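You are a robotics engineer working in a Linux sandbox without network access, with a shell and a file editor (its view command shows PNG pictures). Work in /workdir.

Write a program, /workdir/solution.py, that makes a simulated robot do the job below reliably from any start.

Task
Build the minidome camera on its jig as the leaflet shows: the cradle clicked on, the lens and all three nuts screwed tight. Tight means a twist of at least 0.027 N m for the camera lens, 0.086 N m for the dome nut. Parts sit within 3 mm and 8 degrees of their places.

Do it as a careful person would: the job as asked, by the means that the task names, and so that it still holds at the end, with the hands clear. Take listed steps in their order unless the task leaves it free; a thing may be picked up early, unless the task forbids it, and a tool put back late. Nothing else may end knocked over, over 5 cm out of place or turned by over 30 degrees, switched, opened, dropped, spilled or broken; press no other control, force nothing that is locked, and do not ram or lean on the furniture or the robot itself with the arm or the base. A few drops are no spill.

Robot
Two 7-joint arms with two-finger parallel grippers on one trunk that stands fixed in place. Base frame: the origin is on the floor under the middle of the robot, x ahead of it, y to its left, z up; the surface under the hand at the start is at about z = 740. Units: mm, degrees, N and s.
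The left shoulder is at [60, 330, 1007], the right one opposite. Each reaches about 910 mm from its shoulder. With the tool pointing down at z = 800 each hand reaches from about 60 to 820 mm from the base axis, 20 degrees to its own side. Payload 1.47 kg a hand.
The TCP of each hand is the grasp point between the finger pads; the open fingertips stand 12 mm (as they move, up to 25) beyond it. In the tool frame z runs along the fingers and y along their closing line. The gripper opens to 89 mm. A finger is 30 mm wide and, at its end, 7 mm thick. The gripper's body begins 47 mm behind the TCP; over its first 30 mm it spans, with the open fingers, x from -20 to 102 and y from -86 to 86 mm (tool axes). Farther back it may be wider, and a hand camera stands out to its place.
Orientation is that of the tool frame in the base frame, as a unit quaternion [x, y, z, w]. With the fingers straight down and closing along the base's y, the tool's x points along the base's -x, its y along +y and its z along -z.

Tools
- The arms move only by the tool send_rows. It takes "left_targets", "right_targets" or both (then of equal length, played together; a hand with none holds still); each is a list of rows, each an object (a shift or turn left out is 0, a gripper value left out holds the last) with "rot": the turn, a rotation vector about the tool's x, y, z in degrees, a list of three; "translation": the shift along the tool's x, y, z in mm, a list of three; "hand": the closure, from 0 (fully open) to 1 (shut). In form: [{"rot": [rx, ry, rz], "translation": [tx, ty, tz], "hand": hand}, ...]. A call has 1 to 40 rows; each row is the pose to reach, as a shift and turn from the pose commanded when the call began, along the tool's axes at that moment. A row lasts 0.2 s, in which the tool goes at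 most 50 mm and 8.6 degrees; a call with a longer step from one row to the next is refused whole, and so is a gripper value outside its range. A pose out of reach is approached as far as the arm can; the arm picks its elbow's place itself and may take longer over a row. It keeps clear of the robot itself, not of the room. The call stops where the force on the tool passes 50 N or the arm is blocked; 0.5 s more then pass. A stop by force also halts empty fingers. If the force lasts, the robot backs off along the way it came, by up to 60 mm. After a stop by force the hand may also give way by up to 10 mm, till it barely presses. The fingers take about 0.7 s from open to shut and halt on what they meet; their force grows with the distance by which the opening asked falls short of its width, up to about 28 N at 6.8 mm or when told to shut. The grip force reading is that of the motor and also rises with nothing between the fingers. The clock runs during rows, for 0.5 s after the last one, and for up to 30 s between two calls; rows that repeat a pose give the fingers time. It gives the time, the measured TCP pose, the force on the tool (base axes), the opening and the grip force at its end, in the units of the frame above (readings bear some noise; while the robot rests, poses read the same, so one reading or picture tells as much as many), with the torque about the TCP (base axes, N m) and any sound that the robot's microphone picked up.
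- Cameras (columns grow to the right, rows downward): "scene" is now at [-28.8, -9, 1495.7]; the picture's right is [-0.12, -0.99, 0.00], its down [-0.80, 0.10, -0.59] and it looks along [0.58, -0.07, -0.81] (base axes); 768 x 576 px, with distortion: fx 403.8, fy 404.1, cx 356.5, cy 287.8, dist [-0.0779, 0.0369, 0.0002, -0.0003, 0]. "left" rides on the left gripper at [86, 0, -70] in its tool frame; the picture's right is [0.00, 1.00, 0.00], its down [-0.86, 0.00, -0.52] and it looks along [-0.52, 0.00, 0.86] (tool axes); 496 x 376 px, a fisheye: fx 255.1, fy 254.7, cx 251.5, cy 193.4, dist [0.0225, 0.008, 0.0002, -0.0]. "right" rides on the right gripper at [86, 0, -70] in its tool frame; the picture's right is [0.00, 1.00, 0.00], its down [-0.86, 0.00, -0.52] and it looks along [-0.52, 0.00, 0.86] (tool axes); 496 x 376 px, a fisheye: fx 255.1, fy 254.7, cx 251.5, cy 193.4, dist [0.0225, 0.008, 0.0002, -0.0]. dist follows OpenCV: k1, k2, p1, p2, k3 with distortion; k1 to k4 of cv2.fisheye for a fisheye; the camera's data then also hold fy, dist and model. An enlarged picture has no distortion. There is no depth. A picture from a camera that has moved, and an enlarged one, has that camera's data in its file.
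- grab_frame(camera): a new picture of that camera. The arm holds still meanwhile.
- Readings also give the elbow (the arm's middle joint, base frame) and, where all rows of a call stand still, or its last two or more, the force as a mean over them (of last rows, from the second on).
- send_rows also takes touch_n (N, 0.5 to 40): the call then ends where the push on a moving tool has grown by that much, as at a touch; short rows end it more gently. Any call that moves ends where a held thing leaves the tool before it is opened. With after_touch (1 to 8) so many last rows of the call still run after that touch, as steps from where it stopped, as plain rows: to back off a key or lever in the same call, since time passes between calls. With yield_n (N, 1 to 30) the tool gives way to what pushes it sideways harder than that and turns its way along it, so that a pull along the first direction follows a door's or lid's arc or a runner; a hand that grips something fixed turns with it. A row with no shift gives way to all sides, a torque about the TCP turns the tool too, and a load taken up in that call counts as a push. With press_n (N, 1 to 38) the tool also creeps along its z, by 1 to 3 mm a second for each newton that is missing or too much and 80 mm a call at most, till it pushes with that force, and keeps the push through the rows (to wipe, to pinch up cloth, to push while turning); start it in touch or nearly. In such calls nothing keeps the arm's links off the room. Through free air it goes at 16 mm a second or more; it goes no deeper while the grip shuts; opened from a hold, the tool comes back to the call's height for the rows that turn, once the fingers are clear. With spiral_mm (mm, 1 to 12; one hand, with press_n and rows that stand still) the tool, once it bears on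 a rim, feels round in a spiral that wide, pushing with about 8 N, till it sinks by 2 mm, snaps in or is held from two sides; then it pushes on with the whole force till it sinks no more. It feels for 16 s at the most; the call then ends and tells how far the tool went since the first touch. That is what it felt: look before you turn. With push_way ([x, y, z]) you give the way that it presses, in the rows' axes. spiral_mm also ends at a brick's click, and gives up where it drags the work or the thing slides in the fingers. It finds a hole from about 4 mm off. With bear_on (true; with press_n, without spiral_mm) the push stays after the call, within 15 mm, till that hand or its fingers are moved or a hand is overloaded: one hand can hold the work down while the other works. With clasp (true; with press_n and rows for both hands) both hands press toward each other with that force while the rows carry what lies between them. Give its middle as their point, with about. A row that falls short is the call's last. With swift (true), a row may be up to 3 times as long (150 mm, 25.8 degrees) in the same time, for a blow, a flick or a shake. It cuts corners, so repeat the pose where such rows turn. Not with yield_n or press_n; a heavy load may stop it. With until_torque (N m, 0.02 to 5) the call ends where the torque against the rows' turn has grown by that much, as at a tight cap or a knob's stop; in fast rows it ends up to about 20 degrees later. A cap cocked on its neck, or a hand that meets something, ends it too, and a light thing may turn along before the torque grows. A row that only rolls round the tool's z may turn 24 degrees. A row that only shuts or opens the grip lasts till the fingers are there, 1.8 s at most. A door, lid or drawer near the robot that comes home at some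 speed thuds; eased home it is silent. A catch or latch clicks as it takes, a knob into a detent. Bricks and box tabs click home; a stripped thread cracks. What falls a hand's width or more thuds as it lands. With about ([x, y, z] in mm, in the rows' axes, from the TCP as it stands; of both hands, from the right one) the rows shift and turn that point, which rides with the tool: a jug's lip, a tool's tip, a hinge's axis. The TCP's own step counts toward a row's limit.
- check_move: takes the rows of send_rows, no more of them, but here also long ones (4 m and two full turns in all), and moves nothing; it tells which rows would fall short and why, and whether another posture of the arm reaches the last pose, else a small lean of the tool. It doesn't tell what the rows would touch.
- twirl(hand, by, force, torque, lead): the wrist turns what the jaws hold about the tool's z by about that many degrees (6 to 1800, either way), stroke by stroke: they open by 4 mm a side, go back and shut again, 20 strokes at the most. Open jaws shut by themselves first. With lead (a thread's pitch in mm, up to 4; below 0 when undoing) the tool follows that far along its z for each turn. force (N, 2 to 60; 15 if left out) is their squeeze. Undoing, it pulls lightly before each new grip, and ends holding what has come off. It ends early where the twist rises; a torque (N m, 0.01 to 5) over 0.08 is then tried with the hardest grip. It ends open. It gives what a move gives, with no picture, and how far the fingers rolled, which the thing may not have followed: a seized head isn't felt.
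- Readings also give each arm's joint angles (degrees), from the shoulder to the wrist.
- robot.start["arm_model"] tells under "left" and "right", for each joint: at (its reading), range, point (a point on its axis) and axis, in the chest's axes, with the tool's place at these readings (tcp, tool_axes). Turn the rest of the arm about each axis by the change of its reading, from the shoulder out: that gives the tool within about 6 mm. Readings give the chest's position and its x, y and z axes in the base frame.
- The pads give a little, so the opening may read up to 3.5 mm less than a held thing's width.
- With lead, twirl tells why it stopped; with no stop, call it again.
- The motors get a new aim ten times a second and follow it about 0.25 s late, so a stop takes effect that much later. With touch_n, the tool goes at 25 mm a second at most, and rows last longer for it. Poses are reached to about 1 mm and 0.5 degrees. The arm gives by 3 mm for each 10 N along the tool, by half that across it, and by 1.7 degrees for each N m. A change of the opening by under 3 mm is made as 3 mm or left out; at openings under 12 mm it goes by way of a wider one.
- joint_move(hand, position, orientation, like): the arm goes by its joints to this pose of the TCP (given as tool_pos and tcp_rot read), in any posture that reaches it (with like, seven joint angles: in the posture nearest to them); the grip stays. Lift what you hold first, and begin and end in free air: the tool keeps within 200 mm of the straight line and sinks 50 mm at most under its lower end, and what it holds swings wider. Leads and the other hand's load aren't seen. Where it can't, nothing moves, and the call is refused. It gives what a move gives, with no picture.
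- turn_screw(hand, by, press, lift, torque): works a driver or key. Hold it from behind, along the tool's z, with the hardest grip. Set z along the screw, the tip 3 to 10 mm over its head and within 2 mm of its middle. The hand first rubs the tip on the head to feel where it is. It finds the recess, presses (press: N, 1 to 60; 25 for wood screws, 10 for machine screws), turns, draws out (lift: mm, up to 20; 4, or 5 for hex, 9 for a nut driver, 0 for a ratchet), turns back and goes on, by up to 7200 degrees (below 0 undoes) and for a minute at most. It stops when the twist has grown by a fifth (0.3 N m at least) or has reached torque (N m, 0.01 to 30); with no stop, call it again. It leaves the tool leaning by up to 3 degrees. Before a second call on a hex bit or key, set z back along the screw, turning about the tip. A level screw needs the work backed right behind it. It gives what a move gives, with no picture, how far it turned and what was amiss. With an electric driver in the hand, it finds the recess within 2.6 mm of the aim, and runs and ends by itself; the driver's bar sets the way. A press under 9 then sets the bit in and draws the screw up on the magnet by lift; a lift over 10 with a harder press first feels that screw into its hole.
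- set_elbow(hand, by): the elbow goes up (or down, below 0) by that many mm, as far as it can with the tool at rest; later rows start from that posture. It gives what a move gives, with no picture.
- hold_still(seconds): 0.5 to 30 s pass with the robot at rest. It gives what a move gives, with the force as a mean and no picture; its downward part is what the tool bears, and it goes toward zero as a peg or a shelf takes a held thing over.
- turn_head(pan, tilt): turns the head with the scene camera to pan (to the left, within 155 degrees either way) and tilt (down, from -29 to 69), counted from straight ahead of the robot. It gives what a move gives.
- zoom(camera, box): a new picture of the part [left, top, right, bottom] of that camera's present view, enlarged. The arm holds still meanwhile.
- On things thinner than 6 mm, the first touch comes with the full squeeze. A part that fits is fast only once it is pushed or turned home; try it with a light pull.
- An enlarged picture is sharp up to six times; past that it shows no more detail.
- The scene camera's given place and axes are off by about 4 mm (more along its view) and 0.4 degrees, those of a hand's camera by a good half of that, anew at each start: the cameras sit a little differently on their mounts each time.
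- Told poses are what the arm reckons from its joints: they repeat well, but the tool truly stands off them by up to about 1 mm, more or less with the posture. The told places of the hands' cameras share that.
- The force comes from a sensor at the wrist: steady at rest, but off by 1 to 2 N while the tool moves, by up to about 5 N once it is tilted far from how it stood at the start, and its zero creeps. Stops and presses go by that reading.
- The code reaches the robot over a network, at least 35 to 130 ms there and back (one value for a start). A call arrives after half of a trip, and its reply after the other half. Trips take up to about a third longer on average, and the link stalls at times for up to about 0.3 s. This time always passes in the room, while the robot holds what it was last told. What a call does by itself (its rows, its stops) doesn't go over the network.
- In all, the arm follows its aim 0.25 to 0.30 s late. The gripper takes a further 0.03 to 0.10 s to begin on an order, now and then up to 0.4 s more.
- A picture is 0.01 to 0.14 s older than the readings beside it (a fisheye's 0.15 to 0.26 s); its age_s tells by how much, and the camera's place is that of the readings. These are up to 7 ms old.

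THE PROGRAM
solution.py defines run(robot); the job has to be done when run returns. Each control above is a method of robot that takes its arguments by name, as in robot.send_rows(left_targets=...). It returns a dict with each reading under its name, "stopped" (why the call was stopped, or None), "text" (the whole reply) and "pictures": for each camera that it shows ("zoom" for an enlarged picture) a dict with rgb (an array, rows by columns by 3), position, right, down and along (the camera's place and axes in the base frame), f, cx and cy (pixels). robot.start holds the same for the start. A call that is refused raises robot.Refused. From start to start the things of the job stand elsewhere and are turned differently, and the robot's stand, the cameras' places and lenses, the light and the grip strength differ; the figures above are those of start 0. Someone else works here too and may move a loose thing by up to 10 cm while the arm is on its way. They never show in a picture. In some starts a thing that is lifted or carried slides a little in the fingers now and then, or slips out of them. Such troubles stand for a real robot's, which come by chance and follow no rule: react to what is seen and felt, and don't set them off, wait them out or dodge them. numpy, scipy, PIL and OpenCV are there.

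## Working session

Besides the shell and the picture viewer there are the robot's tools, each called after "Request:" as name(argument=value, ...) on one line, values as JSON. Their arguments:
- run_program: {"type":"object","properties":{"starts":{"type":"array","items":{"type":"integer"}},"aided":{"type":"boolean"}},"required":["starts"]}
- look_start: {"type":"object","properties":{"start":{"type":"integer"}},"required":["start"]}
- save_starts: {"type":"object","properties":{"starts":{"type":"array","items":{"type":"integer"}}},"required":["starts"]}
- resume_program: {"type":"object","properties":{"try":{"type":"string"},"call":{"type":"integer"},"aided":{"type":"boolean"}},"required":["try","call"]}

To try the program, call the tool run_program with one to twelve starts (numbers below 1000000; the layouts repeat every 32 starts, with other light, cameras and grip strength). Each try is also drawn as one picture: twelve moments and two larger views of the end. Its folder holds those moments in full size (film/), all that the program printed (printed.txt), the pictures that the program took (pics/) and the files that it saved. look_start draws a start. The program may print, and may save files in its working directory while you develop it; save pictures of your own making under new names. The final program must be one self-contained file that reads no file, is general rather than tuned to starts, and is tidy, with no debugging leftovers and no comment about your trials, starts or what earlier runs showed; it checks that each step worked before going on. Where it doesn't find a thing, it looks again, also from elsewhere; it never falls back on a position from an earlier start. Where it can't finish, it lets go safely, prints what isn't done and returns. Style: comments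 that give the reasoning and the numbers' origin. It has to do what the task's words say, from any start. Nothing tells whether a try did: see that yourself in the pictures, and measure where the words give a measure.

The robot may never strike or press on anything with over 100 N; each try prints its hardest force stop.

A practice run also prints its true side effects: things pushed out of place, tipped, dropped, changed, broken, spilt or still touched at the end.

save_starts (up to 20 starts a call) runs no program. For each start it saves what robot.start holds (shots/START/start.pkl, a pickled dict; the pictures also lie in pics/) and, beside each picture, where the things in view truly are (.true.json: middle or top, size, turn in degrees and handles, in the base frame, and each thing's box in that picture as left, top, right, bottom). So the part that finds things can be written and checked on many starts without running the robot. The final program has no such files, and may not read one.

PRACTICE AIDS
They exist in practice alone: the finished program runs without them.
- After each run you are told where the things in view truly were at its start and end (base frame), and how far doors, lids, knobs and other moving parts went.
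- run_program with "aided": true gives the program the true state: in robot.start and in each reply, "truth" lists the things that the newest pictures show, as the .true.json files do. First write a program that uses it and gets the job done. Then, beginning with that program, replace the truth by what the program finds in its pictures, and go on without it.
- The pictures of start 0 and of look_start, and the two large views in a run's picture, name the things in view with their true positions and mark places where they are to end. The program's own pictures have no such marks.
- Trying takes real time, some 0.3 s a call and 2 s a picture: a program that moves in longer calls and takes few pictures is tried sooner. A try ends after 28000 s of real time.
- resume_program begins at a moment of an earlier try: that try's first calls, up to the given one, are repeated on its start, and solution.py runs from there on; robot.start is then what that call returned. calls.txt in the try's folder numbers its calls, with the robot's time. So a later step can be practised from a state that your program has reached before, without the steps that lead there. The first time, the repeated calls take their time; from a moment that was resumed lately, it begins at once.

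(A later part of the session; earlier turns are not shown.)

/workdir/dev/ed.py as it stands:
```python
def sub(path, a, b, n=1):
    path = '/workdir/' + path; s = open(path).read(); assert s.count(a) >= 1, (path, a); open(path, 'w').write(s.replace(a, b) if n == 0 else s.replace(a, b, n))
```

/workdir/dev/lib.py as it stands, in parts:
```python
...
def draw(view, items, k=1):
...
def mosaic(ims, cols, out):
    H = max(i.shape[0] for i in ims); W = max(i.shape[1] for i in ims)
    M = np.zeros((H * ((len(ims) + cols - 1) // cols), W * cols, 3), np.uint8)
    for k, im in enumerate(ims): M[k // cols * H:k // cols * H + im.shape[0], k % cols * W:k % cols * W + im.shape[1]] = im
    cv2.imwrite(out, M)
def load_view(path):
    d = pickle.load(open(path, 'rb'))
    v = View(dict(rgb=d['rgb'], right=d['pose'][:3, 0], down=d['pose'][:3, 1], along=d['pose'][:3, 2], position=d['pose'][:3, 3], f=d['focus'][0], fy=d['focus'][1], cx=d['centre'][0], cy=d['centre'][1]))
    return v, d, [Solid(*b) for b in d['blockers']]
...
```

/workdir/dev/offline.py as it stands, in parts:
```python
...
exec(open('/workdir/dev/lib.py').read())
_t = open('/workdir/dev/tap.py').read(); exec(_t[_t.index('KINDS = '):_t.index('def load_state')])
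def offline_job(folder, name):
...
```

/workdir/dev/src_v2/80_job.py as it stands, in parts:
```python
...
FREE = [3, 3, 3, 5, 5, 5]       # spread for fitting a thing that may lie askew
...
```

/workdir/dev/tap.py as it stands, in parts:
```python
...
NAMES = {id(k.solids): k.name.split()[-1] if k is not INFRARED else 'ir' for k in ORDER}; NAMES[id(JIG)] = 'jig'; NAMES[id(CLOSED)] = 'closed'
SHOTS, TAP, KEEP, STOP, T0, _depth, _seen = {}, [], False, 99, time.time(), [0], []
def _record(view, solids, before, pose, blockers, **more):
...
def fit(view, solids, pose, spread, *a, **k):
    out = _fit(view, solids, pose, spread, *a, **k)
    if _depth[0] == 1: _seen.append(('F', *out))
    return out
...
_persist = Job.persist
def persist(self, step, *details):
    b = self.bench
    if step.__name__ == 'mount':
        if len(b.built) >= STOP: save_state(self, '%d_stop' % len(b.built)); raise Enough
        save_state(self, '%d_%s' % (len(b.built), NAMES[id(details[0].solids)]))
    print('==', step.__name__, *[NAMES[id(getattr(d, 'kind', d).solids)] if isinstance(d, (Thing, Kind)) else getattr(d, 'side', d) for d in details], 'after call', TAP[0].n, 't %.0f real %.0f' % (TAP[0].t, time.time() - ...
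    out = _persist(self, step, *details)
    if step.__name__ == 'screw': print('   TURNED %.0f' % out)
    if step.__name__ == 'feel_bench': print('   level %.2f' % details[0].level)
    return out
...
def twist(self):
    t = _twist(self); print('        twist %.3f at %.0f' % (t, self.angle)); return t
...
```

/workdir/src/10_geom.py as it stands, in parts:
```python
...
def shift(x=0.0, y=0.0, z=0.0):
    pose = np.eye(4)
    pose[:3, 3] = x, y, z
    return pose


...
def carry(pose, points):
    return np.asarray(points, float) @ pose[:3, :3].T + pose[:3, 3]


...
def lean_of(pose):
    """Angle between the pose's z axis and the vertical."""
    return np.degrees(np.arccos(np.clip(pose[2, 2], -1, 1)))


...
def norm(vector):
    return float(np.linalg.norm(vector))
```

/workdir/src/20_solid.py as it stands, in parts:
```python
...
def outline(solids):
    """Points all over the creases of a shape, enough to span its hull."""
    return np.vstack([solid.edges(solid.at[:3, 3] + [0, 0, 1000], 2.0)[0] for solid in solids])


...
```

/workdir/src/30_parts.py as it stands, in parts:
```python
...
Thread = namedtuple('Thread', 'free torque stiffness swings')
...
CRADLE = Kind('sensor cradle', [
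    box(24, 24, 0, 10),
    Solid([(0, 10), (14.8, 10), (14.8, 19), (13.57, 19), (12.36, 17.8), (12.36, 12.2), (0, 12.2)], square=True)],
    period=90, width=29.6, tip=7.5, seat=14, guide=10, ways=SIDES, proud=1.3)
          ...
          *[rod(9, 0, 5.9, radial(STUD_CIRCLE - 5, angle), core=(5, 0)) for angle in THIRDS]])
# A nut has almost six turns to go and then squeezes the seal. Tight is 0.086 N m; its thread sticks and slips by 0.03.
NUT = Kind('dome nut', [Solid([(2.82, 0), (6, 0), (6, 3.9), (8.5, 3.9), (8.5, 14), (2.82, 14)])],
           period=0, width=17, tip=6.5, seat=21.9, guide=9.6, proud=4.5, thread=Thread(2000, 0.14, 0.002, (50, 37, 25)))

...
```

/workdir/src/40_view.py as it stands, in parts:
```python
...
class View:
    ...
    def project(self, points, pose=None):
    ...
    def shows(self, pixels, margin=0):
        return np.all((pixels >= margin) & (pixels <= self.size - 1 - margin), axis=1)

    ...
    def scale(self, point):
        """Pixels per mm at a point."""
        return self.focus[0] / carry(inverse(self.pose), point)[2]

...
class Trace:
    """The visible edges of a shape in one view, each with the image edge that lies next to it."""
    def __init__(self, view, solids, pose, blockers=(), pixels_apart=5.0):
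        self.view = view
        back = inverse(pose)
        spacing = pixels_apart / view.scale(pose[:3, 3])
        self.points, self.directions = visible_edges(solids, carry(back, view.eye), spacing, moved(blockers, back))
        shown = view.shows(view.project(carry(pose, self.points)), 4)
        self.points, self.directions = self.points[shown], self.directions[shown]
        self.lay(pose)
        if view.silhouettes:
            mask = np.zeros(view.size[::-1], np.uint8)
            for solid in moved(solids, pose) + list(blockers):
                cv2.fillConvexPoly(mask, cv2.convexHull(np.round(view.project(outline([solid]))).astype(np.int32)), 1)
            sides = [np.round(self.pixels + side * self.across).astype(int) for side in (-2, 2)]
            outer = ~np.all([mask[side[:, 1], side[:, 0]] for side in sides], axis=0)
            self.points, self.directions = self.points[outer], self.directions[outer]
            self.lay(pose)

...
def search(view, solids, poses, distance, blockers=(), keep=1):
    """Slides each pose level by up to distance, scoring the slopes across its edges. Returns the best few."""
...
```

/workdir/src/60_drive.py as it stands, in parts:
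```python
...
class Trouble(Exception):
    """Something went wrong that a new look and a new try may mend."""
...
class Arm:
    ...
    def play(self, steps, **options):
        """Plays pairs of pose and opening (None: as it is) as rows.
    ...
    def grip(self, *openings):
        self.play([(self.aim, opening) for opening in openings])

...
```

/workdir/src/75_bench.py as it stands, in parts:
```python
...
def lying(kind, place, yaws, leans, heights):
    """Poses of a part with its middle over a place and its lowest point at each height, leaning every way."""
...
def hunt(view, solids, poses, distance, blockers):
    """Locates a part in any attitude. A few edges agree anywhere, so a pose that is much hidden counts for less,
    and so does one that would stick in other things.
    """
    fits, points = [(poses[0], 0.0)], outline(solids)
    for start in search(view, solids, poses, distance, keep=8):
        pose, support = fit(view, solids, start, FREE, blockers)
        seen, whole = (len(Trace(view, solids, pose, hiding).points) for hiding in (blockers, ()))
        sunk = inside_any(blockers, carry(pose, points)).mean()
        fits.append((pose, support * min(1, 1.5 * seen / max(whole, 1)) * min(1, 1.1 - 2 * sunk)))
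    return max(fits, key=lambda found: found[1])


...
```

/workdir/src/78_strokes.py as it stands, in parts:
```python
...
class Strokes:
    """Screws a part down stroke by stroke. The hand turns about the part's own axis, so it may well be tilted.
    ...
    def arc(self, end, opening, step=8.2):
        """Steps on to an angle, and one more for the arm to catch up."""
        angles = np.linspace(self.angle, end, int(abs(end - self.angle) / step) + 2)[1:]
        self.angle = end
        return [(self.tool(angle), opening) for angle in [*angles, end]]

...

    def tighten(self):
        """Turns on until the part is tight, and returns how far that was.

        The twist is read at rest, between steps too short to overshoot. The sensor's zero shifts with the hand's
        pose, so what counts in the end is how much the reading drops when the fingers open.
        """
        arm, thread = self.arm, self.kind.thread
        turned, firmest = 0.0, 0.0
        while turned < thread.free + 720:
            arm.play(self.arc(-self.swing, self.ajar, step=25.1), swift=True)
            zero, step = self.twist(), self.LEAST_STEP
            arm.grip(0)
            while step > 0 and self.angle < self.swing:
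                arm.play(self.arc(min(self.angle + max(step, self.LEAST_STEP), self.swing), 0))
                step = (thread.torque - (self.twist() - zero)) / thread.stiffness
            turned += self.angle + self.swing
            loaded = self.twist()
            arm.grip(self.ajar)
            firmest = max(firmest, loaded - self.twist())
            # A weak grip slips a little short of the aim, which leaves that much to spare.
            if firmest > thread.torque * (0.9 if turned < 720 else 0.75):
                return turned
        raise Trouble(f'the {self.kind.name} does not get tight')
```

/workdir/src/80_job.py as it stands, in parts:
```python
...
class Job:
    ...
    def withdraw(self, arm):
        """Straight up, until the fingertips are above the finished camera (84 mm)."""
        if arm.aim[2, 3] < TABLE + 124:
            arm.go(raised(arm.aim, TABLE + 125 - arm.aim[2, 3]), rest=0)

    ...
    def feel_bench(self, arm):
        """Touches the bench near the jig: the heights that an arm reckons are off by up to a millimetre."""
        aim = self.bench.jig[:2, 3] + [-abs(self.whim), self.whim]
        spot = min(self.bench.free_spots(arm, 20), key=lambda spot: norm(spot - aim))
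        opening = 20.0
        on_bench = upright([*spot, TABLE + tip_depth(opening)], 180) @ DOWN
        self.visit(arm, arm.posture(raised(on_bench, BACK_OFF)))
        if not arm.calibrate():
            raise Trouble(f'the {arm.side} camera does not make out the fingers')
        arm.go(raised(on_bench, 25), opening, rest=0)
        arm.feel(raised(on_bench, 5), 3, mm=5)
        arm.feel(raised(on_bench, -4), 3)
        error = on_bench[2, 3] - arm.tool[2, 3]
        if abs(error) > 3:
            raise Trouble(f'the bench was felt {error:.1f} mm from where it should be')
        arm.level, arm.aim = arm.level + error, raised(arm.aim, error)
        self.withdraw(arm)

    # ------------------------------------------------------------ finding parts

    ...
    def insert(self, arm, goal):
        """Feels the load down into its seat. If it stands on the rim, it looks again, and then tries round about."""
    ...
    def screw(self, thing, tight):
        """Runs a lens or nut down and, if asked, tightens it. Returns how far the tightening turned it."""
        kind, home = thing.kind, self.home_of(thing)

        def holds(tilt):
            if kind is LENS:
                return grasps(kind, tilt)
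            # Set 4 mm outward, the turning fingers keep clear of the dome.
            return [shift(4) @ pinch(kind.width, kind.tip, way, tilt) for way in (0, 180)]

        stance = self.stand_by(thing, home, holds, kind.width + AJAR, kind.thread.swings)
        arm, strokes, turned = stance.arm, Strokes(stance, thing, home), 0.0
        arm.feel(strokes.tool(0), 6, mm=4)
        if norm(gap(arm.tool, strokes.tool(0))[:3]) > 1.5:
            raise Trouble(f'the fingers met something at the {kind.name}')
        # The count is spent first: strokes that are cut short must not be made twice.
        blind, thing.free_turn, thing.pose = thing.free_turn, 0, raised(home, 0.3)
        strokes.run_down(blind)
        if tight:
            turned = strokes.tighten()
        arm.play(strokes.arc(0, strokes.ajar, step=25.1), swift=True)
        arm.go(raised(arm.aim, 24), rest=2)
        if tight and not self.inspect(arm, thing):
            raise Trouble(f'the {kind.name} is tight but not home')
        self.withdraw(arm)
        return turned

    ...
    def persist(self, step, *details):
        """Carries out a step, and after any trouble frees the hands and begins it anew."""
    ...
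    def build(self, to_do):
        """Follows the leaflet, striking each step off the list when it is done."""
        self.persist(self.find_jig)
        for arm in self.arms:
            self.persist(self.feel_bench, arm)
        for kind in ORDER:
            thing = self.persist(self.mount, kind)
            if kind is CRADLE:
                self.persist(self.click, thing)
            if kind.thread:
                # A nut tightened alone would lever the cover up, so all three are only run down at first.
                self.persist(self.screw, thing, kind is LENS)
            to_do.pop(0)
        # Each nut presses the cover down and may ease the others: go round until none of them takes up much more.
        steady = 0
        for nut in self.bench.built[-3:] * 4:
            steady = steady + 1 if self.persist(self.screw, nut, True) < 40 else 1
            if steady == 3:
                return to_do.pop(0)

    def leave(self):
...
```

Request:
resume_program(try="038_start5", call=407, aided=true)

```text
start 5: the program ran to its end; ended at 1043 s after 347 calls; force stops 0; side effects: none; picture: runs/039_start5/film.png
truly, at the start (base frame, mm): dome base middle [503.0, 317.0, 756.0], turned -5.0 degrees; blue sealing ring middle [748.0, 101.0, 754.0], turned -90.0 degrees; camera board middle [665.0, -66.0, 758.0], turned -120.0 degrees; sensor block middle [379.0, 78.0, 750.0], turned -92.0 degrees; infrared ring middle [677.0, -370.0, 744.0], turned 120.0 degrees; lens hood middle [456.0, -346.0, 745.0], turned 19.0 degrees; dome cover middle [689.0, -269.0, 768.0], turned -88.0 degrees; sensor cradle middle [622.0, 160.0, 749.0], turned 160.0 degrees; camera lens middle [427.0, -297.0, 749.0], turned -110.0 degrees; dome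 nut middle [593.0, -443.0, 747.0], turned 131.0 degrees; dome nut middle [769.0, -81.0, 747.0], turned -152.0 degrees; dome nut middle [804.0, -173.0, 747.0], turned -64.0 degrees; yellow network plug middle [661.0, 376.0, 746.0], turned -90.0 degrees
truly, at the end (base frame, mm): dome base middle [650.0, -89.0, 768.0], turned -91.0 degrees; blue sealing ring middle [647.0, -89.0, 766.0], turned -90.0 degrees; camera board middle [648.0, -89.0, 770.0], turned -91.0 degrees; sensor block middle [648.0, -89.0, 788.0], turned 178.0 degrees; infrared ring middle [648.0, -89.0, 797.0], turned 150.0 degrees; lens hood middle [648.0, -89.0, 807.0], turned 47.0 degrees; dome cover middle [658.0, -88.0, 795.0], turned -91.0 degrees; sensor cradle middle [648.0, -89.0, 776.0], turned 89.0 degrees; camera lens middle [648.0, -89.0, 803.0], turned -96.0 degrees; dome nut middle [702.0, -89.0, 781.0], turned -46.0 degrees; dome nut middle [621.0, -135.0, 781.0], turned -177.0 degrees; dome nut middle [622.0, -42.0, 781.0], turned -45.0 degrees
 2 rows hand 1.00  -> [621.3, -138.9, 805.8] F[-0.2, -0.7, 0.3] Tz0.120 w16.7/28 
        twist 0.119 at -42 w 16.7 true -176.0 [620.0, -135.0, 781.0] [774.0, 788.0]
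  619  1026s r 2 rows hand 1.00  -> [620.9, -139.3, 806.0] F[-0.2, -1.4, -0.2] Tz0.100 w16.7/28 
        twist 0.098 at -38 w 16.7 true -176.0 [620.0, -135.0, 781.0] [774.0, 788.0]
  620  1027s r 3 rows hand 1.00  -> [620.0, -139.0, 806.0] F[-0.6, -0.5, 0.0] Tz0.000 w16.7/28 
        twist -0.002 at -23 w 16.7 true -176.0 [620.0, -135.0, 781.0] [774.0, 788.0]
  621  1029s r 9 rows hand 1.00  -> [616.8, -136.5, 805.8] F[-1.5, -0.3, 2.0] Tz0.020 w16.7/28 
        twist 0.019 at 41 w 16.7 true -177.0 [621.0, -135.0, 781.0] [774.0, 788.0]
  622  1031s r 3 rows hand 1.00  -> [616.4, -136.0, 805.8] F[-0.3, 0.0, 0.0] Tz0.020 w16.7/28 
        twist 0.020 at 50 w 16.7 true -177.0 [621.0, -135.0, 781.0] [774.0, 788.0]
        twist 0.020 at 50 w 16.7 true -177.0 [621.0, -135.0, 781.0] [774.0, 788.0]
  623  1032s r 1 rows hand 0.74  -> [616.4, -136.1, 805.7] F[0.0, -1.1, -0.5] Tz-0.010 w22.3/0 
        twist -0.006 at 50 w 22.3 true -177.0 [621.0, -135.0, 781.0] [774.0, 788.0]
  624  1034s r 5 rows hand 0.74 {'swift': True} -> [621.7, -139.5, 805.9] F[-0.1, -1.2, 0.0] Tz0.000 w22.3/0 
        twist -0.002 at -50 w 22.3 true -177.0 [621.0, -135.0, 781.0] [774.0, 788.0]
  625  1035s r 1 rows hand 1.00  -> [621.6, -139.3, 805.9] F[0.0, -1.0, -0.3] Tz-0.010 w16.4/28 
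  626  1036s r 2 rows hand 1.00  -> [621.3, -139.3, 805.9] F[-0.3, -1.0, -0.5] Tz0.150 w16.4/28 
        twist 0.148 at -46 w 16.4 true -177.0 [621.0, -135.0, 781.0] [774.0, 788.0]
        twist 0.148 at -46 w 16.4 true -177.0 [621.0, -135.0, 781.0] [774.0, 788.0]
  627  1037s r 1 rows hand 0.74  -> [621.3, -139.3, 805.9] F[-0.3, -0.7, -0.3] Tz-0.010 w22.3/0 
        twist -0.012 at -46 w 22.3 true -177.0 [621.0, -135.0, 781.0] [774.0, 788.0]
  628  1038s r 3 rows hand 0.74 {'swift': True} -> [618.2, -139.0, 805.1] F[0.1, -1.0, -0.4] Tz-0.010 w22.3/0 
  629  1039s r 3 rows  -> [618.4, -138.7, 829.7] F[-0.3, -0.7, -0.6] Tz-0.010 w22.3/0 
      see 630 nut set ok [ 620.39 -135.36  774.2 ] moved [0.09 0.1  0.   0.  ] | L 0.84 z+0.2 F 0.84 z+0.2 l0.3 | 0.2s
  631  1040s r 1 rows  -> [617.8, -139.2, 864.0] F[-0.6, -1.3, -0.3] Tz-0.010 w22.3/0 
   TURNED 204
  632  1041s r 1 rows hand 0.68  -> [618.1, -139.1, 865.2] F[0.3, -1.3, -0.3] Tz0.000 w28.4/0 
  633  1043s r joint_move  dq 1 -> [349.8, -304.8, 1180.3] F[0.0, -1.3, -0.5] Tz-0.010 w28.4/0 
END
```

```bash
cd /workdir; grep -E "== screw|twist|TURNED|heard" runs/039_start5/printed.txt | awk '/== screw/{printf "\n%s %s %s: ", $3,$4,$7} /twist/{printf "%s@%s(%s)[%d] ", $2,$4,$6,$8} /TURNED/{printf " => %s", $2} /heard/{print}' | sed 's/0\.\([0-9][0-9][0-9]\)/.\1/g; s/(2[0-9].[0-9])/o/g; s/(16\./(/g'; echo
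```

```text
nut False 425:  => 0
nut True 438: -.003@-50o[-138] -.015@-46(7)[-142] -.024@30(7)[142] -.029@50(4)[126] -.029@50(4)[126] -.012@50o[126] -.003@-50o[126] .014@-46(4)[121] .031@16(4)[59] .038@50(4)[25] .038@50(4)[25] -.002@50o[25] -.011@-50o[25] .033@-46(7)[21] .084@2(7)[-26] -.024@24(7)[-31] .145@50(4)[-45] .145@50(4)[-45] -.013@50o[-45]  => 300
nut True 465: -.006@-50o[149] .016@-46(7)[145] .028@13(7)[86] .023@50(7)[49] .023@50(7)[49] -.011@50o[49] .003@-50o[49] .031@-46(7)[49] .065@10(4)[5] .060@49(7)[-25] .106@50(7)[-26] .106@50(7)[-26] -.012@50o[-25] -.006@-50o[-25] .059@-46(7)[-26] .003@-9(7)[-29] .177@50(4)[-32] .177@50(4)[-32] -.013@50o[-32]  => 300
nut True 492: -.010@-50o[25] -.011@-46(7)[21] -.029@24(7)[-49] -.010@50(7)[-74] -.010@50(7)[-74] -.006@50o[-74] -.011@-50o[-74] .010@-46(4)[-76] .032@14(4)[-132] .128@50(4)[-165] .128@50(4)[-165] -.006@50o[-165]  => 200
nut True 512: -.002@-50o[-45] .118@-46(7)[-45] .007@-36(7)[-45] .068@29(7)[-46] .134@50(4)[-46] .134@50(4)[-46] -.013@50o[-46]  => 100
nut True 527: .004@-50o[-32] .082@-46(7)[-32] .122@-15(4)[-39] .084@-3(7)[-40] .096@27(7)[-42] -.042@50(4)[-42] -.042@50(4)[-42] -.002@50o[-42] .003@-50o[-42] .140@-46(7)[-42] .123@-42(7)[-43] .074@-32(7)[-43] .048@2(7)[-43] -.054@50(7)[-44] .018@50(4)[-44] .018@50(4)[-44] -.003@50o[-44] -.006@-50o[-44] .144@-46(4)[-44] .144@-46(4)[-44] -.006@-46o[-44]  => 204
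nut True 556: -.012@-50o[-165] .107@-46(7)[-166] .033@-35(7)[-166] .004@12(4)[-172] -.028@50(4)[-174] -.028@50(4)[-174] -.007@50o[-174] -.011@-50o[-174] .129@-46(7)[-174] .129@-46(7)[-174] -.011@-46o[-174]  => 104
nut True 575: -.013@-50o[-46] .114@-46(7)[-46] .052@-39(7)[-46] .035@-2(7)[-46] .028@44(4)[-46] .151@50(4)[-46] .151@50(4)[-46] -.012@50o[-46]  => 100
nut True 591: .004@-50o[-44] .152@-46(4)[-44] .152@-46(4)[-44] -.008@-46o[-45]  => 4
nut True 603: -.012@-50o[-174] .116@-46(7)[-175] .096@-40(7)[-175] -.040@-24(7)[-175] -.018@50(4)[-175] -.018@50(4)[-175] .004@50o[-175] -.013@-50o[-175] .127@-46(7)[-176] .119@-42(7)[-176] .098@-38(7)[-176] -.002@-23(7)[-176] .019@41(7)[-177] .020@50(7)[-177] .020@50(7)[-177] -.006@50o[-177] -.002@-50o[-177] .148@-46(4)[-177] .148@-46(4)[-177] -.012@-46o[-177]  => 204
```

```bash
cd /workdir; cat dev/ed.py; python3 - <<'E'
import sys; sys.path.insert(0,'dev')
from ed import sub
s=open('src/78_strokes.py').read()
i=s.index('    def tighten(self):')
s=s[:i]+'''    def tighten(self):
        """Turns on until the part is tight.

        The twist is read at rest, between steps too short to overshoot. The highest reading counts, as it comes and
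        goes once the fingers slip on the knurling. The sensor's zero shifts with the hand's pose, so that is read
        with the fingers open, both before and after each stroke.
        """
        arm, thread = self.arm, self.kind.thread
        turned, firmest = 0.0, 0.0
        while turned < thread.free + 720:
            arm.play(self.arc(-self.swing, self.ajar, step=25.1), swift=True)
            zero, peak, step = self.twist(), 0.0, self.LEAST_STEP
            arm.grip(0)
            while peak < thread.torque and self.angle < self.swing:
                arm.play(self.arc(min(self.angle + step, self.swing), 0))
                peak = max(peak, self.twist() - zero)
                step = max((thread.torque - max(peak, firmest)) / thread.stiffness, self.LEAST_STEP)
            turned += self.angle + self.swing
            arm.grip(self.ajar)
            firmest = max(firmest, peak - max(self.twist() - zero, 0))
            # A weak grip slips a little short of the aim, which leaves that much to spare.
            if firmest > thread.torque * (0.9 if turned < 720 else 0.75):
                return
        raise Trouble(f'the {self.kind.name} does not get tight')


'''
open('src/78_strokes.py','w').write(s)
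sub('src/30_parts.py','''# A nut has almost six turns to go and then squeezes the seal. Tight is 0.086 N m; its thread sticks and slips by 0.03.
''','''# A nut has almost six turns to go and then squeezes the seal. Tight is 0.086 N m; the fingers slip at 0.15 to 0.2.
''')
sub('src/30_parts.py','Thread(2000, 0.14, 0.002,','Thread(2000, 0.14, 0.003,')
sub('src/80_job.py','''        """Runs a lens or nut down and, if asked, tightens it. Returns how far the tightening turned it."""''','''        """Runs a lens or nut down and, if asked, tightens it."""''')
sub('src/80_job.py','''        arm, strokes, turned = stance.arm, Strokes(stance, thing, home), 0.0''','''        arm, strokes = stance.arm, Strokes(stance, thing, home)''')
sub('src/80_job.py','''            turned = strokes.tighten()''','''            strokes.tighten()''')
sub('src/80_job.py','''        self.withdraw(arm)
        return turned
''','''        self.withdraw(arm)
''')
sub('src/80_job.py','''        # Each nut presses the cover down and may ease the others: go round until none of them takes up much more.
        steady = 0
        for nut in self.bench.built[-3:] * 4:
            steady = steady + 1 if self.persist(self.screw, nut, True) < 40 else 1
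            if steady == 3:
                return to_do.pop(0)
''','''        # Each nut presses the cover down and so eases the others; a round takes up about a tenth of the one before.
        for nut in self.bench.built[-3:] * 3:
            self.persist(self.screw, nut, True)
        to_do.pop(0)
''')
sub('dev/tap.py','''    out = _persist(self, step, *details)
    if step.__name__ == 'screw': print('   TURNED %.0f' % out)
''','''    if step.__name__ == 'screw' and details[0].kind is NUT and NOSCREW: return
    out = _persist(self, step, *details)
''')
sub('dev/tap.py','SHOTS, TAP, KEEP','NOSCREW = False\nSHOTS, TAP, KEEP')
E
cat > /tmp/tail_fast.py <<'E'
KEEP = True
NOSCREW = True
E
cat > /tmp/t_cradle.py <<'E'
__file__='/workdir/dev/lib.py'
exec(open('/workdir/dev/lib.py').read())
ims=[]
for g in ['037_start1/v187_cradle','037_start1/v198_cradle','037_start1/v204_cradle','037_start1/v207_cradle','037_start2/v235_cradle','037_start2/v291_cradle']:
    v,d,bl=load_view('/workdir/runs/%s.pkl'%g)
    mid=carry(d['at'],[0,0,9.5])
    poses=lying(CRADLE,mid,[0],[60,75,90],[740])
    fits=[fit(v,CRADLE.solids,p,FREE,bl) for p in search(v,CRADLE.solids,poses,15,bl,keep=20)]
    fits.sort(key=lambda f:-f[1])
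    print(g,d['distance'],d['rests'],'before',carry(d['before'],[0,0,9.5]),'grain %.2f'%v.grain)
    for p,s in fits[:3]: print('   %.2f'%s,carry(p,[0,0,9.5]),'lean %.0f'%lean_of(p),'low %.1f'%carry(p,CRADLE.points)[:,2].min())
    v.rgb=(255*(v.rgb/255.)**.55).astype(np.uint8)
    im=draw(v,[(CRADLE.solids,fits[0][0],bl)],2)
    c=(v.project(carry(fits[0][0],[0,0,9.5]))[0]*2).astype(int); r=int(v.scale(mid)*2*28)
    im=cv2.getRectSubPix(im,(2*r,2*r),tuple(map(float,c))); ims.append(cv2.resize(im,(450,450))[::-1,::-1])
mosaic(ims,3,'/workdir/pics/a.png')
E
python3 /tmp/t_cradle.py
```

```text
def sub(path, a, b, n=1):
    path = '/workdir/' + path; s = open(path).read(); assert s.count(a) >= 1, (path, a); open(path, 'w').write(s.replace(a, b) if n == 0 else s.replace(a, b, n))
037_start1/v187_cradle 40 [740. 747. 754. 761.] before [393.02 202.52 749.5 ] grain 0.85
   0.62 [395.42 202.26 755.42] lean 75 low 741.2
   0.60 [400.83 195.31 759.64] lean 67 low 743.7
   0.60 [390.61 203.58 752.22] lean 65 low 736.0
037_start1/v198_cradle 40 [740. 747. 754. 761.] before [391.71 206.2  749.5 ] grain 0.86
   0.62 [395.46 202.14 755.36] lean 75 low 741.1
   0.53 [396.9  202.68 756.25] lean 75 low 740.3
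   0.52 [395.59 202.92 759.25] lean 66 low 744.4
037_start1/v204_cradle 40 [740. 747. 754. 761.] before [392.39 198.3  749.5 ] grain 0.85
   0.74 [395.28 202.19 755.79] lean 74 low 741.6
   0.65 [395.67 201.95 755.64] lean 76 low 741.4
   0.53 [397.85 200.02 758.11] lean 84 low 743.5
037_start1/v207_cradle 16 [740. 747. 754. 761.] before [403.61 197.2  767.51] grain 0.81
   0.84 [395.05 201.6  754.95] lean 75 low 740.7
   0.84 [395.04 201.6  754.95] lean 75 low 740.7
   0.76 [395.35 201.21 755.37] lean 77 low 741.0
037_start2/v235_cradle 40 [740. 747. 754. 761.] before [ 647.87 -200.09  755.07] grain 0.70
   0.69 [ 619.32 -201.36  754.14] lean 76 low 739.9
   0.54 [ 623.49 -198.84  754.15] lean 88 low 738.6
   0.52 [ 619.95 -195.87  754.38] lean 91 low 738.6
037_start2/v291_cradle 40 [740. 747. 754. 761. 768. 775. 782. 789.] before [638.89 -79.85 806.5 ] grain 0.97
   0.63 [618.78 -41.38 763.9 ] lean 94 low 745.6
   0.53 [634.73 -44.33 751.47] lean 80 low 736.3
   0.53 [617.2  -37.6  761.35] lean 99 low 741.9
```

View /workdir/pics/a.png

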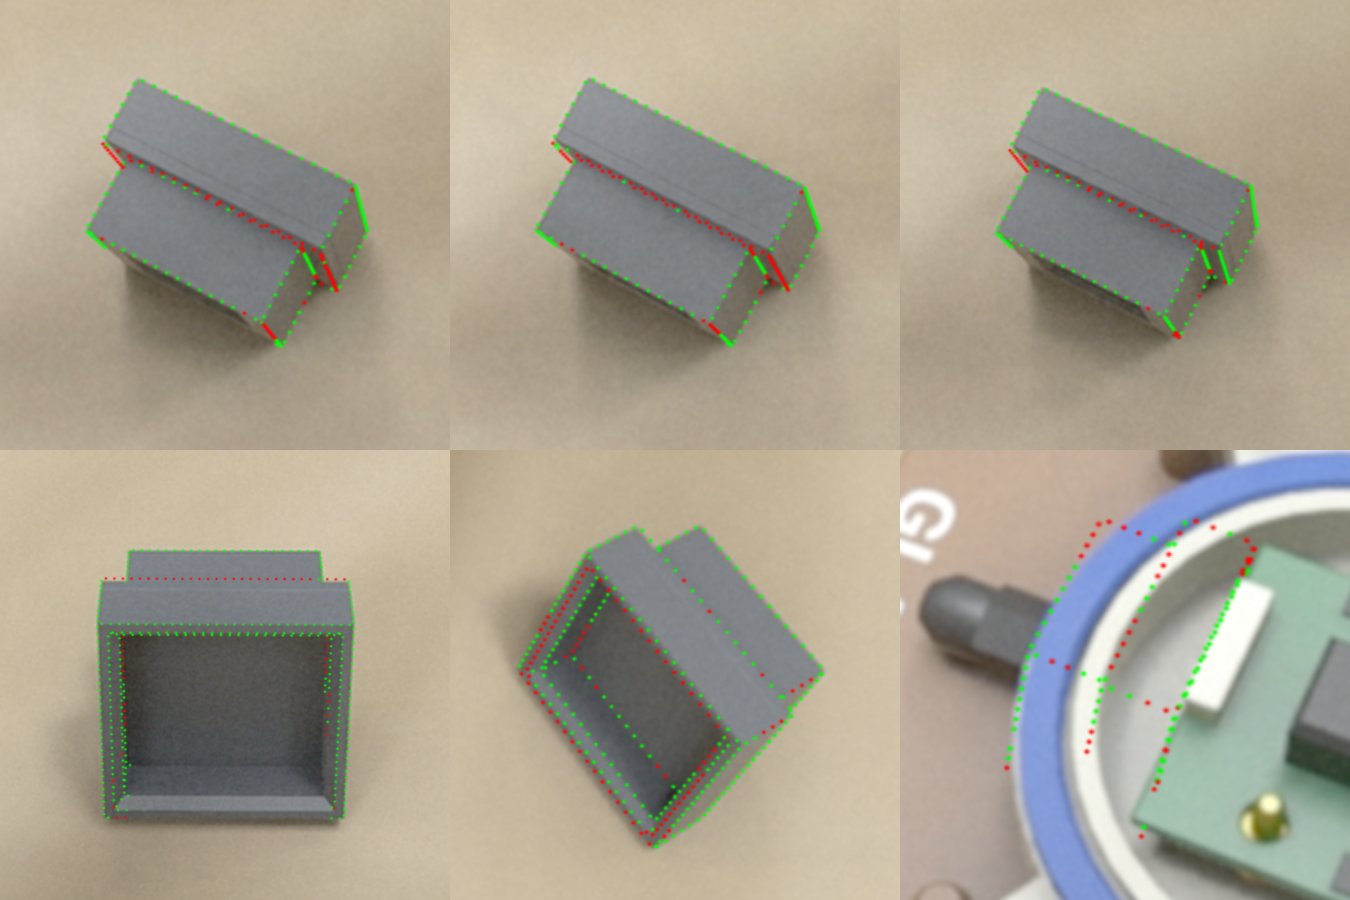

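```bash
cd /workdir; cat src/20_solid.py | sed -n 1,141p; python3 dev/t_observe.py '037_start[12]/v*_cradle' loose -r
```

```text
# ---------------------------------------------------------------- shapes

class Solid:
    """A profile of (radius, height) corners, listed anticlockwise, swept round an upright axis.

    With a core (half sizes in x and y) the sweep follows a rectangle at that radius from the core:
    its corners are round, or sharp if square is set. That covers discs, rings, boxes, trays and lugs.
    """

    def __init__(self, profile, at=None, core=(0.0, 0.0), square=False):
        self.profile = np.array(profile, float)
        self.at = np.eye(4) if at is None else at
        self.back = np.linalg.inv(self.at)
        self.core, self.square = np.array(core, float), square
        self.low = np.r_[-self.core - self.profile[:, 0].max(), self.profile[:, 1].min()]
        self.high = np.r_[self.core + self.profile[:, 0].max(), self.profile[:, 1].max()]

    def contains(self, points):
        local = carry(self.back, points)
        inside = np.all((local > self.low) & (local < self.high), axis=1)
        local = local[inside]
        out = np.maximum(np.abs(local[:, :2]) - self.core, 0.0)
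        radius = (out.max(axis=1) if self.square else np.hypot(*out.T)) + 1e-6
        odd = np.zeros(len(local), bool)
        for (r0, z0), (r1, z1) in zip(self.profile, np.roll(self.profile, -1, axis=0)):
            if z0 != z1:
                spans = (local[:, 2] >= z0) != (local[:, 2] >= z1)
                odd ^= spans & (radius < r0 + (local[:, 2] - z0) * (r1 - r0) / (z1 - z0))
        inside[inside] = odd
        return inside

    def _round_trip(self, radius, spacing):
        """Points of the sweep at one radius, and the outward direction at each."""
        points, outward = [], []
        sides = self.core + (radius if self.square else 0.0)
        for quarter in range(4):
            normal = np.round(polar(1, 90 * quarter))
            length = sides[1 - quarter % 2]
            count = int(round(2 * length / spacing))
            along = ((np.arange(count) + 0.5) / max(count, 1) * 2 - 1) * length
            points.append(normal * (self.core + radius) + np.outer(along, [-normal[1], normal[0]]))
            outward.append(np.tile(normal, (count, 1)))
            if not self.square:
                count = max(2, int(round(radius * np.pi / 2 / spacing)))
                arc = polar(1, 90 * (quarter + (np.arange(count) + 0.5) / count)).T
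                points.append(np.sign(arc) * self.core + radius * arc)
                outward.append(arc)
        return np.vstack(points), np.vstack(outward)

    def edges(self, eye, spacing):
        """Points on all creases and on the outline seen from eye: (point, direction, a point just inside)."""
        eye = carry(self.back, eye)
        found = []
        before, after = np.roll(self.profile, 1, axis=0), np.roll(self.profile, -1, axis=0)
        for earlier, corner, later in zip(before, self.profile, after):
            come, go = corner - earlier, later - corner
            come, go = come / norm(come), go / norm(go)
            if corner[0] > 0:
                flat, outward = self._round_trip(corner[0], spacing)
                inward = np.array([-come[1] - go[1], come[0] + go[0]])
                ones = np.ones((len(flat), 1))
                found.append((np.c_[flat, corner[1] * ones], np.c_[-outward[:, 1], outward[:, 0], 0 * ones],
                              np.c_[inward[0] * outward, inward[1] * ones]))
            if go[1] == 0 or max(corner[0], later[0]) == 0:
                continue
            count = max(1, int(round(norm(later - corner) / spacing)))
            line = corner + np.outer((np.arange(count) + 0.5) / count, later - corner)
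            for signs in ((1, 1), (-1, 1), (-1, -1), (1, -1)):
                ways = [np.array(signs, float)] if self.square else self._grazing(eye, signs, line.mean(0), go)
                for way in ways:
                    found.append((np.c_[self.core * signs + np.outer(line[:, 0], way), line[:, 1]],
                                  np.tile(np.r_[go[0] * way, go[1]], (count, 1)),
                                  np.tile(np.r_[-go[1] * way, go[0]], (count, 1))))
        points, directions, inward = (np.vstack(column) for column in zip(*found))
        return carry(self.at, points), directions @ self.at[:3, :3].T, carry(self.at, points + 0.2 * inward)

    def _grazing(self, eye, signs, middle, slope):
        """Directions, within one round corner, in which a line of sight grazes the flank."""
        toward = eye[:2] - self.core * signs
        cosine = (middle[0] - slope[0] / slope[1] * (middle[1] - eye[2])) / max(norm(toward), 1e-6)
        if abs(cosine) >= 1:
            return []
        facing, spread = bearing((0, 0), toward), np.degrees(np.arccos(cosine))
        return [way for way in (polar(1, facing + spread), polar(1, facing - spread)) if np.all(way * signs > 0)]


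def rod(radius, bottom, top, at=None, chamfer=0.0, **shape):
    cap = [(radius, top - chamfer), (radius - chamfer, top)] if chamfer else [(radius, top)]
    return Solid([(0, bottom), (radius, bottom), *cap, (0, top)], at, **shape)


def box(length, width, bottom, top, at=None, chamfer=0.0):
    half = min(length, width) / 2
    return rod(half, bottom, top, at, chamfer, core=(length / 2 - half, width / 2 - half), square=True)


def inside_any(solids, points):
    inside = np.zeros(len(points), bool)
    for solid in solids:
        inside |= solid.contains(points)
    return inside


def moved(solids, pose):
    return [Solid(s.profile, pose @ s.at, s.core, s.square) for s in solids]


def outline(solids):
    """Points all over the creases of a shape, enough to span its hull."""
    return np.vstack([solid.edges(solid.at[:3, 3] + [0, 0, 1000], 2.0)[0] for solid in solids])


def in_sight(points, eye, solids):
    """Which points the eye can see: steps along each line of sight, finer near the point."""
    toward = eye - points
    toward /= np.linalg.norm(toward, axis=1, keepdims=True)
    steps = np.r_[0.3, 0.7, 1.2, 2:12:1.0, 12:40:2.0, 40:120:4.0]
    free = np.ones(len(points), bool)
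    for solid in solids:
        # Only the lines that cross the solid's bounding box need to be stepped along.
        start, way = carry(solid.back, points), toward @ solid.back[:3, :3].T + 1e-9
        first, second = (solid.low - start) / way, (solid.high - start) / way
        enter, leave = np.minimum(first, second).max(axis=1), np.maximum(first, second).min(axis=1)
        line, step = np.nonzero((steps > enter[:, None]) & (steps < leave[:, None]) & free[:, None])
        free[line[solid.contains(points[line] + toward[line] * steps[step, None])]] = False
    return free


def visible_edges(solids, eye, spacing, blockers=()):
    """Points and directions of the edges that the eye sees; seams within a joined body are no edges."""
    points, directions = [], []
    for solid in solids:
        on_edge, direction, within = solid.edges(eye, spacing)
        real = ~inside_any([other for other in solids if other is not solid], within)
        points.append(on_edge[real])
        directions.append(direction[real])
    points, directions = np.vstack(points), np.vstack(directions)
    seen = in_sight(points, eye, [*solids, *blockers])
    return points[seen], directions[seen]


037_start1/v183_cradle     loose MISS level [0. 0. 0.] sup 0.11 (was 0.28, lean 88.3) 3.4s
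037_start1/v187_cradle     loose MISS level [0. 0. 0.] sup 0.26 (was 0.52, lean 87.1) 3.5s
037_start1/v198_cradle     loose MISS level [0. 0. 0.] sup 0.13 (was 0.51, lean 88.1) 3.5s
037_start1/v204_cradle     loose MISS level [0. 0. 0.] sup 0.23 (was 0.45, lean 92.3) 4.2s
037_start1/v207_cradle     loose MISS ASKEW  0.0 [0. 0. 0.] sup 0.08 (was 0.67, lean 8.3) 3.6s
037_start1/v210_cradle     loose ok  ASKEW  9.0 [-0.16 -0.27 -2.01] sup 0.77 (was 0.77, lean 9.0) 0.3s
037_start1/v213_cradle     loose ok  ASKEW  0.1 [-0.05 -0.18 -0.02] sup 0.77 (was 0.77, lean 0.1) 0.3s
037_start1/v215_cradle     loose ok  ASKEW  0.1 [ 0.41  0.13 -0.02] sup 0.75 (was 0.75, lean 0.1) 0.3s
037_start2/v181_cradle     loose ok  ASKEW 75.5 [12.48  2.14 11.84] sup 0.68 (was 0.50, lean 90.4) 4.1s
037_start2/v184_cradle     loose ok  ASKEW 15.6 [-4.1   0.15 -4.17] sup 0.75 (was 0.63, lean 12.1) 3.2s
037_start2/v187_cradle     loose ok  ASKEW  3.4 [ 0.9  -0.13  1.16] sup 0.54 (was 0.54, lean 3.4) 3.6s
037_start2/v189_cradle     loose ok  ASKEW  6.8 [-2.23  0.2  -1.96] sup 0.66 (was 0.53, lean 0.6) 3.6s
037_start2/v205_cradle     loose ok  ASKEW  3.8 [-0.67 -3.25 -5.22] sup 0.69 (was 0.69, lean 3.8) 3.9s
037_start2/v208_cradle     loose ok  ASKEW  3.4 [-1.17  3.95  3.53] sup 0.62 (was 0.62, lean 3.4) 3.4s
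037_start2/v210_cradle     loose ok  ASKEW  1.7 [-0.17 -0.33 -0.33] sup 0.59 (was 0.59, lean 1.7) 3.4s
037_start2/v235_cradle     loose MISS ASKEW  0.0 [0. 0. 0.] sup 0.16 (was 0.52, lean 136.3) 3.4s
037_start2/v238_cradle     loose ok  ASKEW 17.5 [ -3.23  -5.61 -10.41] sup 0.77 (was 0.69, lean 13.8) 2.5s
037_start2/v241_cradle     loose ok  ASKEW  3.7 [-0.18 -0.66 -0.91] sup 0.76 (was 0.65, lean 0.6) 2.6s
037_start2/v243_cradle     loose ok  ASKEW  4.3 [-0.43 -0.44 -1.08] sup 0.80 (was 0.80, lean 4.3) 0.2s
037_start2/v291_cradle     loose MISS ASKEW  0.0 [0. 0. 0.] sup 0.24 (was 0.53, lean 80.0) 3.6s
037_start2/v306_cradle     loose MISS ASKEW  0.0 [0. 0. 0.] sup 0.24 (was 0.40, lean 72.1) 3.9s
037_start2/v309_cradle     loose MISS ASKEW  0.0 [0. 0. 0.] sup 0.08 (was 0.71, lean 93.5) 3.6s
037_start2/v324_cradle     loose MISS ASKEW  0.0 [0. 0. 0.] sup 0.21 (was 0.41, lean 3.8) 3.6s
037_start2/v327_cradle     loose MISS ASKEW  0.0 [0. 0. 0.] sup 0.17 (was 0.42, lean 11.8) 3.6s
037_start2/v330_cradle     loose MISS ASKEW  0.0 [0. 0. 0.] sup 0.11 (was 0.35, lean 89.1) 3.4s
037_start2/v333_cradle     loose ok  ASKEW 179.7 [ 8.08 -0.86 19.09] sup 0.83 (was 0.83, lean 179.7) 3.1s
037_start2/v336_cradle     loose ok  ASKEW  0.4 [ 0.22  0.63 -0.06] sup 0.77 (was 0.77, lean 0.4) 0.2s
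037_start2/v338_cradle     loose ok  ASKEW  0.0 [0.52 0.27 0.  ] sup 0.84 (was 0.84, lean 0.0) 0.2s
037_start2/v361_cradle     loose ok  ASKEW 31.5 [  0.85 -12.9  -21.92] sup 0.84 (was 0.84, lean 31.5) 2.8s
037_start2/v364_cradle     loose ok  ASKEW  0.5 [ 0.59  0.05 -0.13] sup 0.83 (was 0.83, lean 0.5) 0.2s
037_start2/v366_cradle     loose ok  ASKEW  0.0 [0.26 0.3  0.  ] sup 0.71 (was 0.71, lean 0.0) 2.6s
037_start2/v392_cradle     loose ok  level [-14.28   3.57 -41.09] sup 0.83 (was 0.83, lean 149.1) 0.6s
```

```bash
cd /workdir; python3 - <<'E'
import sys; sys.path.insert(0,'dev')
from ed import sub
sub('src/40_view.py','''        shown = view.shows(view.project(carry(pose, self.points)), 4)
''','''        toward = carry(back, view.eye) - self.points
        end_on = np.abs((toward * self.directions).sum(axis=1)) > 0.95 * np.linalg.norm(toward, axis=1)
        shown = view.shows(view.project(carry(pose, self.points)), 4) & ~end_on
''')
E
cat > /tmp/t_cradle.py <<'E'
__file__='/workdir/dev/lib.py'
exec(open('/workdir/dev/lib.py').read())
for g in ['037_start1/v183_cradle','037_start1/v187_cradle','037_start1/v198_cradle','037_start1/v204_cradle','037_start1/v207_cradle','037_start2/v235_cradle','037_start2/v291_cradle']:
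    v,d,bl=load_view('/workdir/runs/%s.pkl'%g)
    mid=carry(d['before'],[0,0,9.5])
    poses=lying(CRADLE,mid,[0],[75,90],[740,752])
    c=time.process_time(); found=search(v,CRADLE.solids,poses,d['distance']+4,bl,keep=30); c1=time.process_time()
    fits=[fit(v,CRADLE.solids,p,FREE,bl) for p in found]
    print(g,'%.1f %.1f'%(c1-c,time.process_time()-c1),' '.join('%.0f'%(100*s) for p,s in fits))
    p,s=max(fits,key=lambda f:f[1]); print('   %.2f'%s,carry(p,[0,0,9.5]),'lean %.0f'%lean_of(p),'low %.1f'%carry(p,CRADLE.points)[:,2].min(), len(Trace(v,CRADLE.solids,p,bl).points), len(Trace(v,CRADLE.solids,p).points))
E
python3 /tmp/t_cradle.py
```

```text
037_start1/v183_cradle 0.9 0.8 26 35 27 26 22 38 39 34 33 26 23 24 27 21 38 19 22 27 27 12 27 25 20 13 22 23 28 18 26 25
   0.39 [ 510.93 -292.92  774.61] lean 75 low 758.7 165 165
037_start1/v187_cradle 0.9 0.8 73 67 34 73 49 48 49 46 36 52 40 36 37 36 28 44 41 57 33 41 50 52 47 44 44 53 30 45 37 25
   0.73 [395.65 202.19 755.97] lean 75 low 741.8 115 130
037_start1/v198_cradle 0.9 0.8 65 59 37 45 44 71 56 43 41 53 44 51 31 41 37 35 24 46 37 48 25 24 43 34 30 23 43 29 51 22
   0.71 [395.73 201.96 755.6 ] lean 75 low 741.3 118 133
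037_start1/v204_cradle 0.9 0.8 69 47 43 54 71 49 57 44 57 54 32 24 50 42 55 42 42 34 51 36 42 43 43 27 26 50 44 34 16 43
   0.71 [395.91 201.75 756.35] lean 76 low 742.1 114 129
037_start1/v207_cradle 0.6 1.0 36 60 84 47 35 60 42 45 36 19 27 53 48 84 35 48 31 38 66 11 35 46 46 42 25 37 36 38 36 60
   0.84 [395.04 201.6  754.95] lean 75 low 740.7 361 481
037_start2/v235_cradle 0.8 0.7 51 37 38 35 44 29 53 28 45 53 53 35 33 50 36 33 32 43 21 38 50 32 30 38 34 30 18 13 24 31
   0.53 [ 622.39 -194.68  762.75] lean 93 low 746.9 254 254
037_start2/v291_cradle 1.2 1.0 57 55 67 37 37 67 45 58 71 40 28 51 55 40 49 45 56 44 46 38 32 41 29 38 32 49 32 26 39 32
   0.71 [644.08 -66.2  755.53] lean 68 low 740.6 45 72
```

```bash
cd /workdir; python3 - <<'E'
import sys; sys.path.insert(0,'dev')
from ed import sub
sub('src/75_bench.py','''    fits, points = [(poses[0], 0.0)], outline(solids)
    for start in search(view, solids, poses, distance, keep=8):
''','''    fits, points = [(poses[0], 0.0)], outline(solids)
    starts = search(view, solids, poses, distance, keep=8)
    if starts and distance > 20:      # that far off a shape is seen at another angle, so it is laid out there anew
        aside = carry(starts[0], points).mean(axis=0) - carry(poses[0], points).mean(axis=0)
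        starts += search(view, solids, [shift(*aside[:2]) @ pose for pose in poses], 10, keep=6)
    for start in starts:
''')
E
python3 dev/t_observe.py '037_start[12]/v*_cradle' loose -r
```

```text
037_start1/v183_cradle     loose MISS level [0. 0. 0.] sup 0.10 (was 0.28, lean 88.3) 4.3s
037_start1/v187_cradle     loose MISS level [0. 0. 0.] sup 0.26 (was 0.53, lean 87.1) 4.4s
037_start1/v198_cradle     loose MISS level [0. 0. 0.] sup 0.13 (was 0.51, lean 88.1) 4.3s
037_start1/v204_cradle     loose MISS level [0. 0. 0.] sup 0.23 (was 0.45, lean 92.3) 4.2s
037_start1/v207_cradle     loose MISS ASKEW  0.0 [0. 0. 0.] sup 0.08 (was 0.67, lean 8.3) 2.5s
037_start1/v210_cradle     loose ok  ASKEW  9.0 [-0.16 -0.27 -2.01] sup 0.77 (was 0.77, lean 9.0) 0.2s
037_start1/v213_cradle     loose ok  ASKEW  0.1 [-0.05 -0.18 -0.02] sup 0.77 (was 0.77, lean 0.1) 0.2s
037_start1/v215_cradle     loose ok  ASKEW  0.1 [ 0.41  0.13 -0.02] sup 0.74 (was 0.74, lean 0.1) 0.2s
037_start2/v181_cradle     loose ok  ASKEW 63.3 [ 5.3   5.03 22.94] sup 0.51 (was 0.50, lean 90.4) 4.1s
037_start2/v184_cradle     loose ok  ASKEW 15.6 [-4.1   0.15 -4.17] sup 0.75 (was 0.63, lean 12.1) 2.1s
037_start2/v187_cradle     loose MISS ASKEW  0.0 [0. 0. 0.] sup 0.24 (was 0.52, lean 3.4) 2.3s
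037_start2/v189_cradle     loose MISS ASKEW  0.0 [0. 0. 0.] sup 0.50 (was 0.53, lean 0.6) 2.4s
037_start2/v205_cradle     loose ok  ASKEW  6.8 [-1.52 -0.02 -1.93] sup 0.78 (was 0.64, lean 3.8) 3.4s
037_start2/v208_cradle     loose MISS ASKEW  0.0 [0. 0. 0.] sup 0.17 (was 0.52, lean 3.4) 2.3s
037_start2/v210_cradle     loose ok  ASKEW  1.7 [-0.17 -0.33 -0.33] sup 0.59 (was 0.59, lean 1.7) 2.3s
037_start2/v235_cradle     loose ok  ASKEW 131.2 [-44.36  -8.17  -1.84] sup 0.69 (was 0.56, lean 136.3) 4.1s
037_start2/v238_cradle     loose ok  ASKEW 17.5 [ -3.23  -5.61 -10.41] sup 0.77 (was 0.69, lean 13.8) 1.9s
037_start2/v241_cradle     loose ok  ASKEW  3.7 [-0.18 -0.66 -0.91] sup 0.76 (was 0.65, lean 0.6) 2.0s
037_start2/v243_cradle     loose ok  ASKEW  4.3 [-0.42 -0.44 -1.07] sup 0.79 (was 0.79, lean 4.3) 0.2s
037_start2/v291_cradle     loose MISS ASKEW  0.0 [0. 0. 0.] sup 0.24 (was 0.51, lean 80.0) 5.2s
037_start2/v306_cradle     loose MISS ASKEW  0.0 [0. 0. 0.] sup 0.24 (was 0.40, lean 72.1) 5.6s
037_start2/v309_cradle     loose MISS ASKEW  0.0 [0. 0. 0.] sup 0.08 (was 0.52, lean 93.5) 5.1s
037_start2/v324_cradle     loose MISS ASKEW  0.0 [0. 0. 0.] sup 0.21 (was 0.41, lean 3.8) 5.4s
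037_start2/v327_cradle     loose MISS ASKEW  0.0 [0. 0. 0.] sup 0.17 (was 0.42, lean 11.8) 5.2s
037_start2/v330_cradle     loose MISS ASKEW  0.0 [0. 0. 0.] sup 0.11 (was 0.34, lean 89.1) 5.1s
037_start2/v333_cradle     loose ok  ASKEW 179.7 [ 8.08 -0.86 19.09] sup 0.83 (was 0.83, lean 179.7) 4.2s
037_start2/v336_cradle     loose ok  ASKEW  0.4 [ 0.22  0.63 -0.06] sup 0.77 (was 0.77, lean 0.4) 0.2s
037_start2/v338_cradle     loose ok  ASKEW  0.0 [0.52 0.27 0.  ] sup 0.84 (was 0.84, lean 0.0) 0.2s
037_start2/v361_cradle     loose ok  ASKEW 31.7 [  0.84 -12.93 -21.85] sup 0.83 (was 0.83, lean 31.5) 4.0s
037_start2/v364_cradle     loose ok  ASKEW  0.5 [ 0.59  0.05 -0.13] sup 0.83 (was 0.83, lean 0.5) 0.2s
037_start2/v366_cradle     loose ok  ASKEW  0.0 [0.26 0.3  0.  ] sup 0.71 (was 0.71, lean 0.0) 2.5s
037_start2/v392_cradle     loose ok  level [-14.28   3.59 -41.09] sup 0.84 (was 0.84, lean 149.1) 0.8s
```

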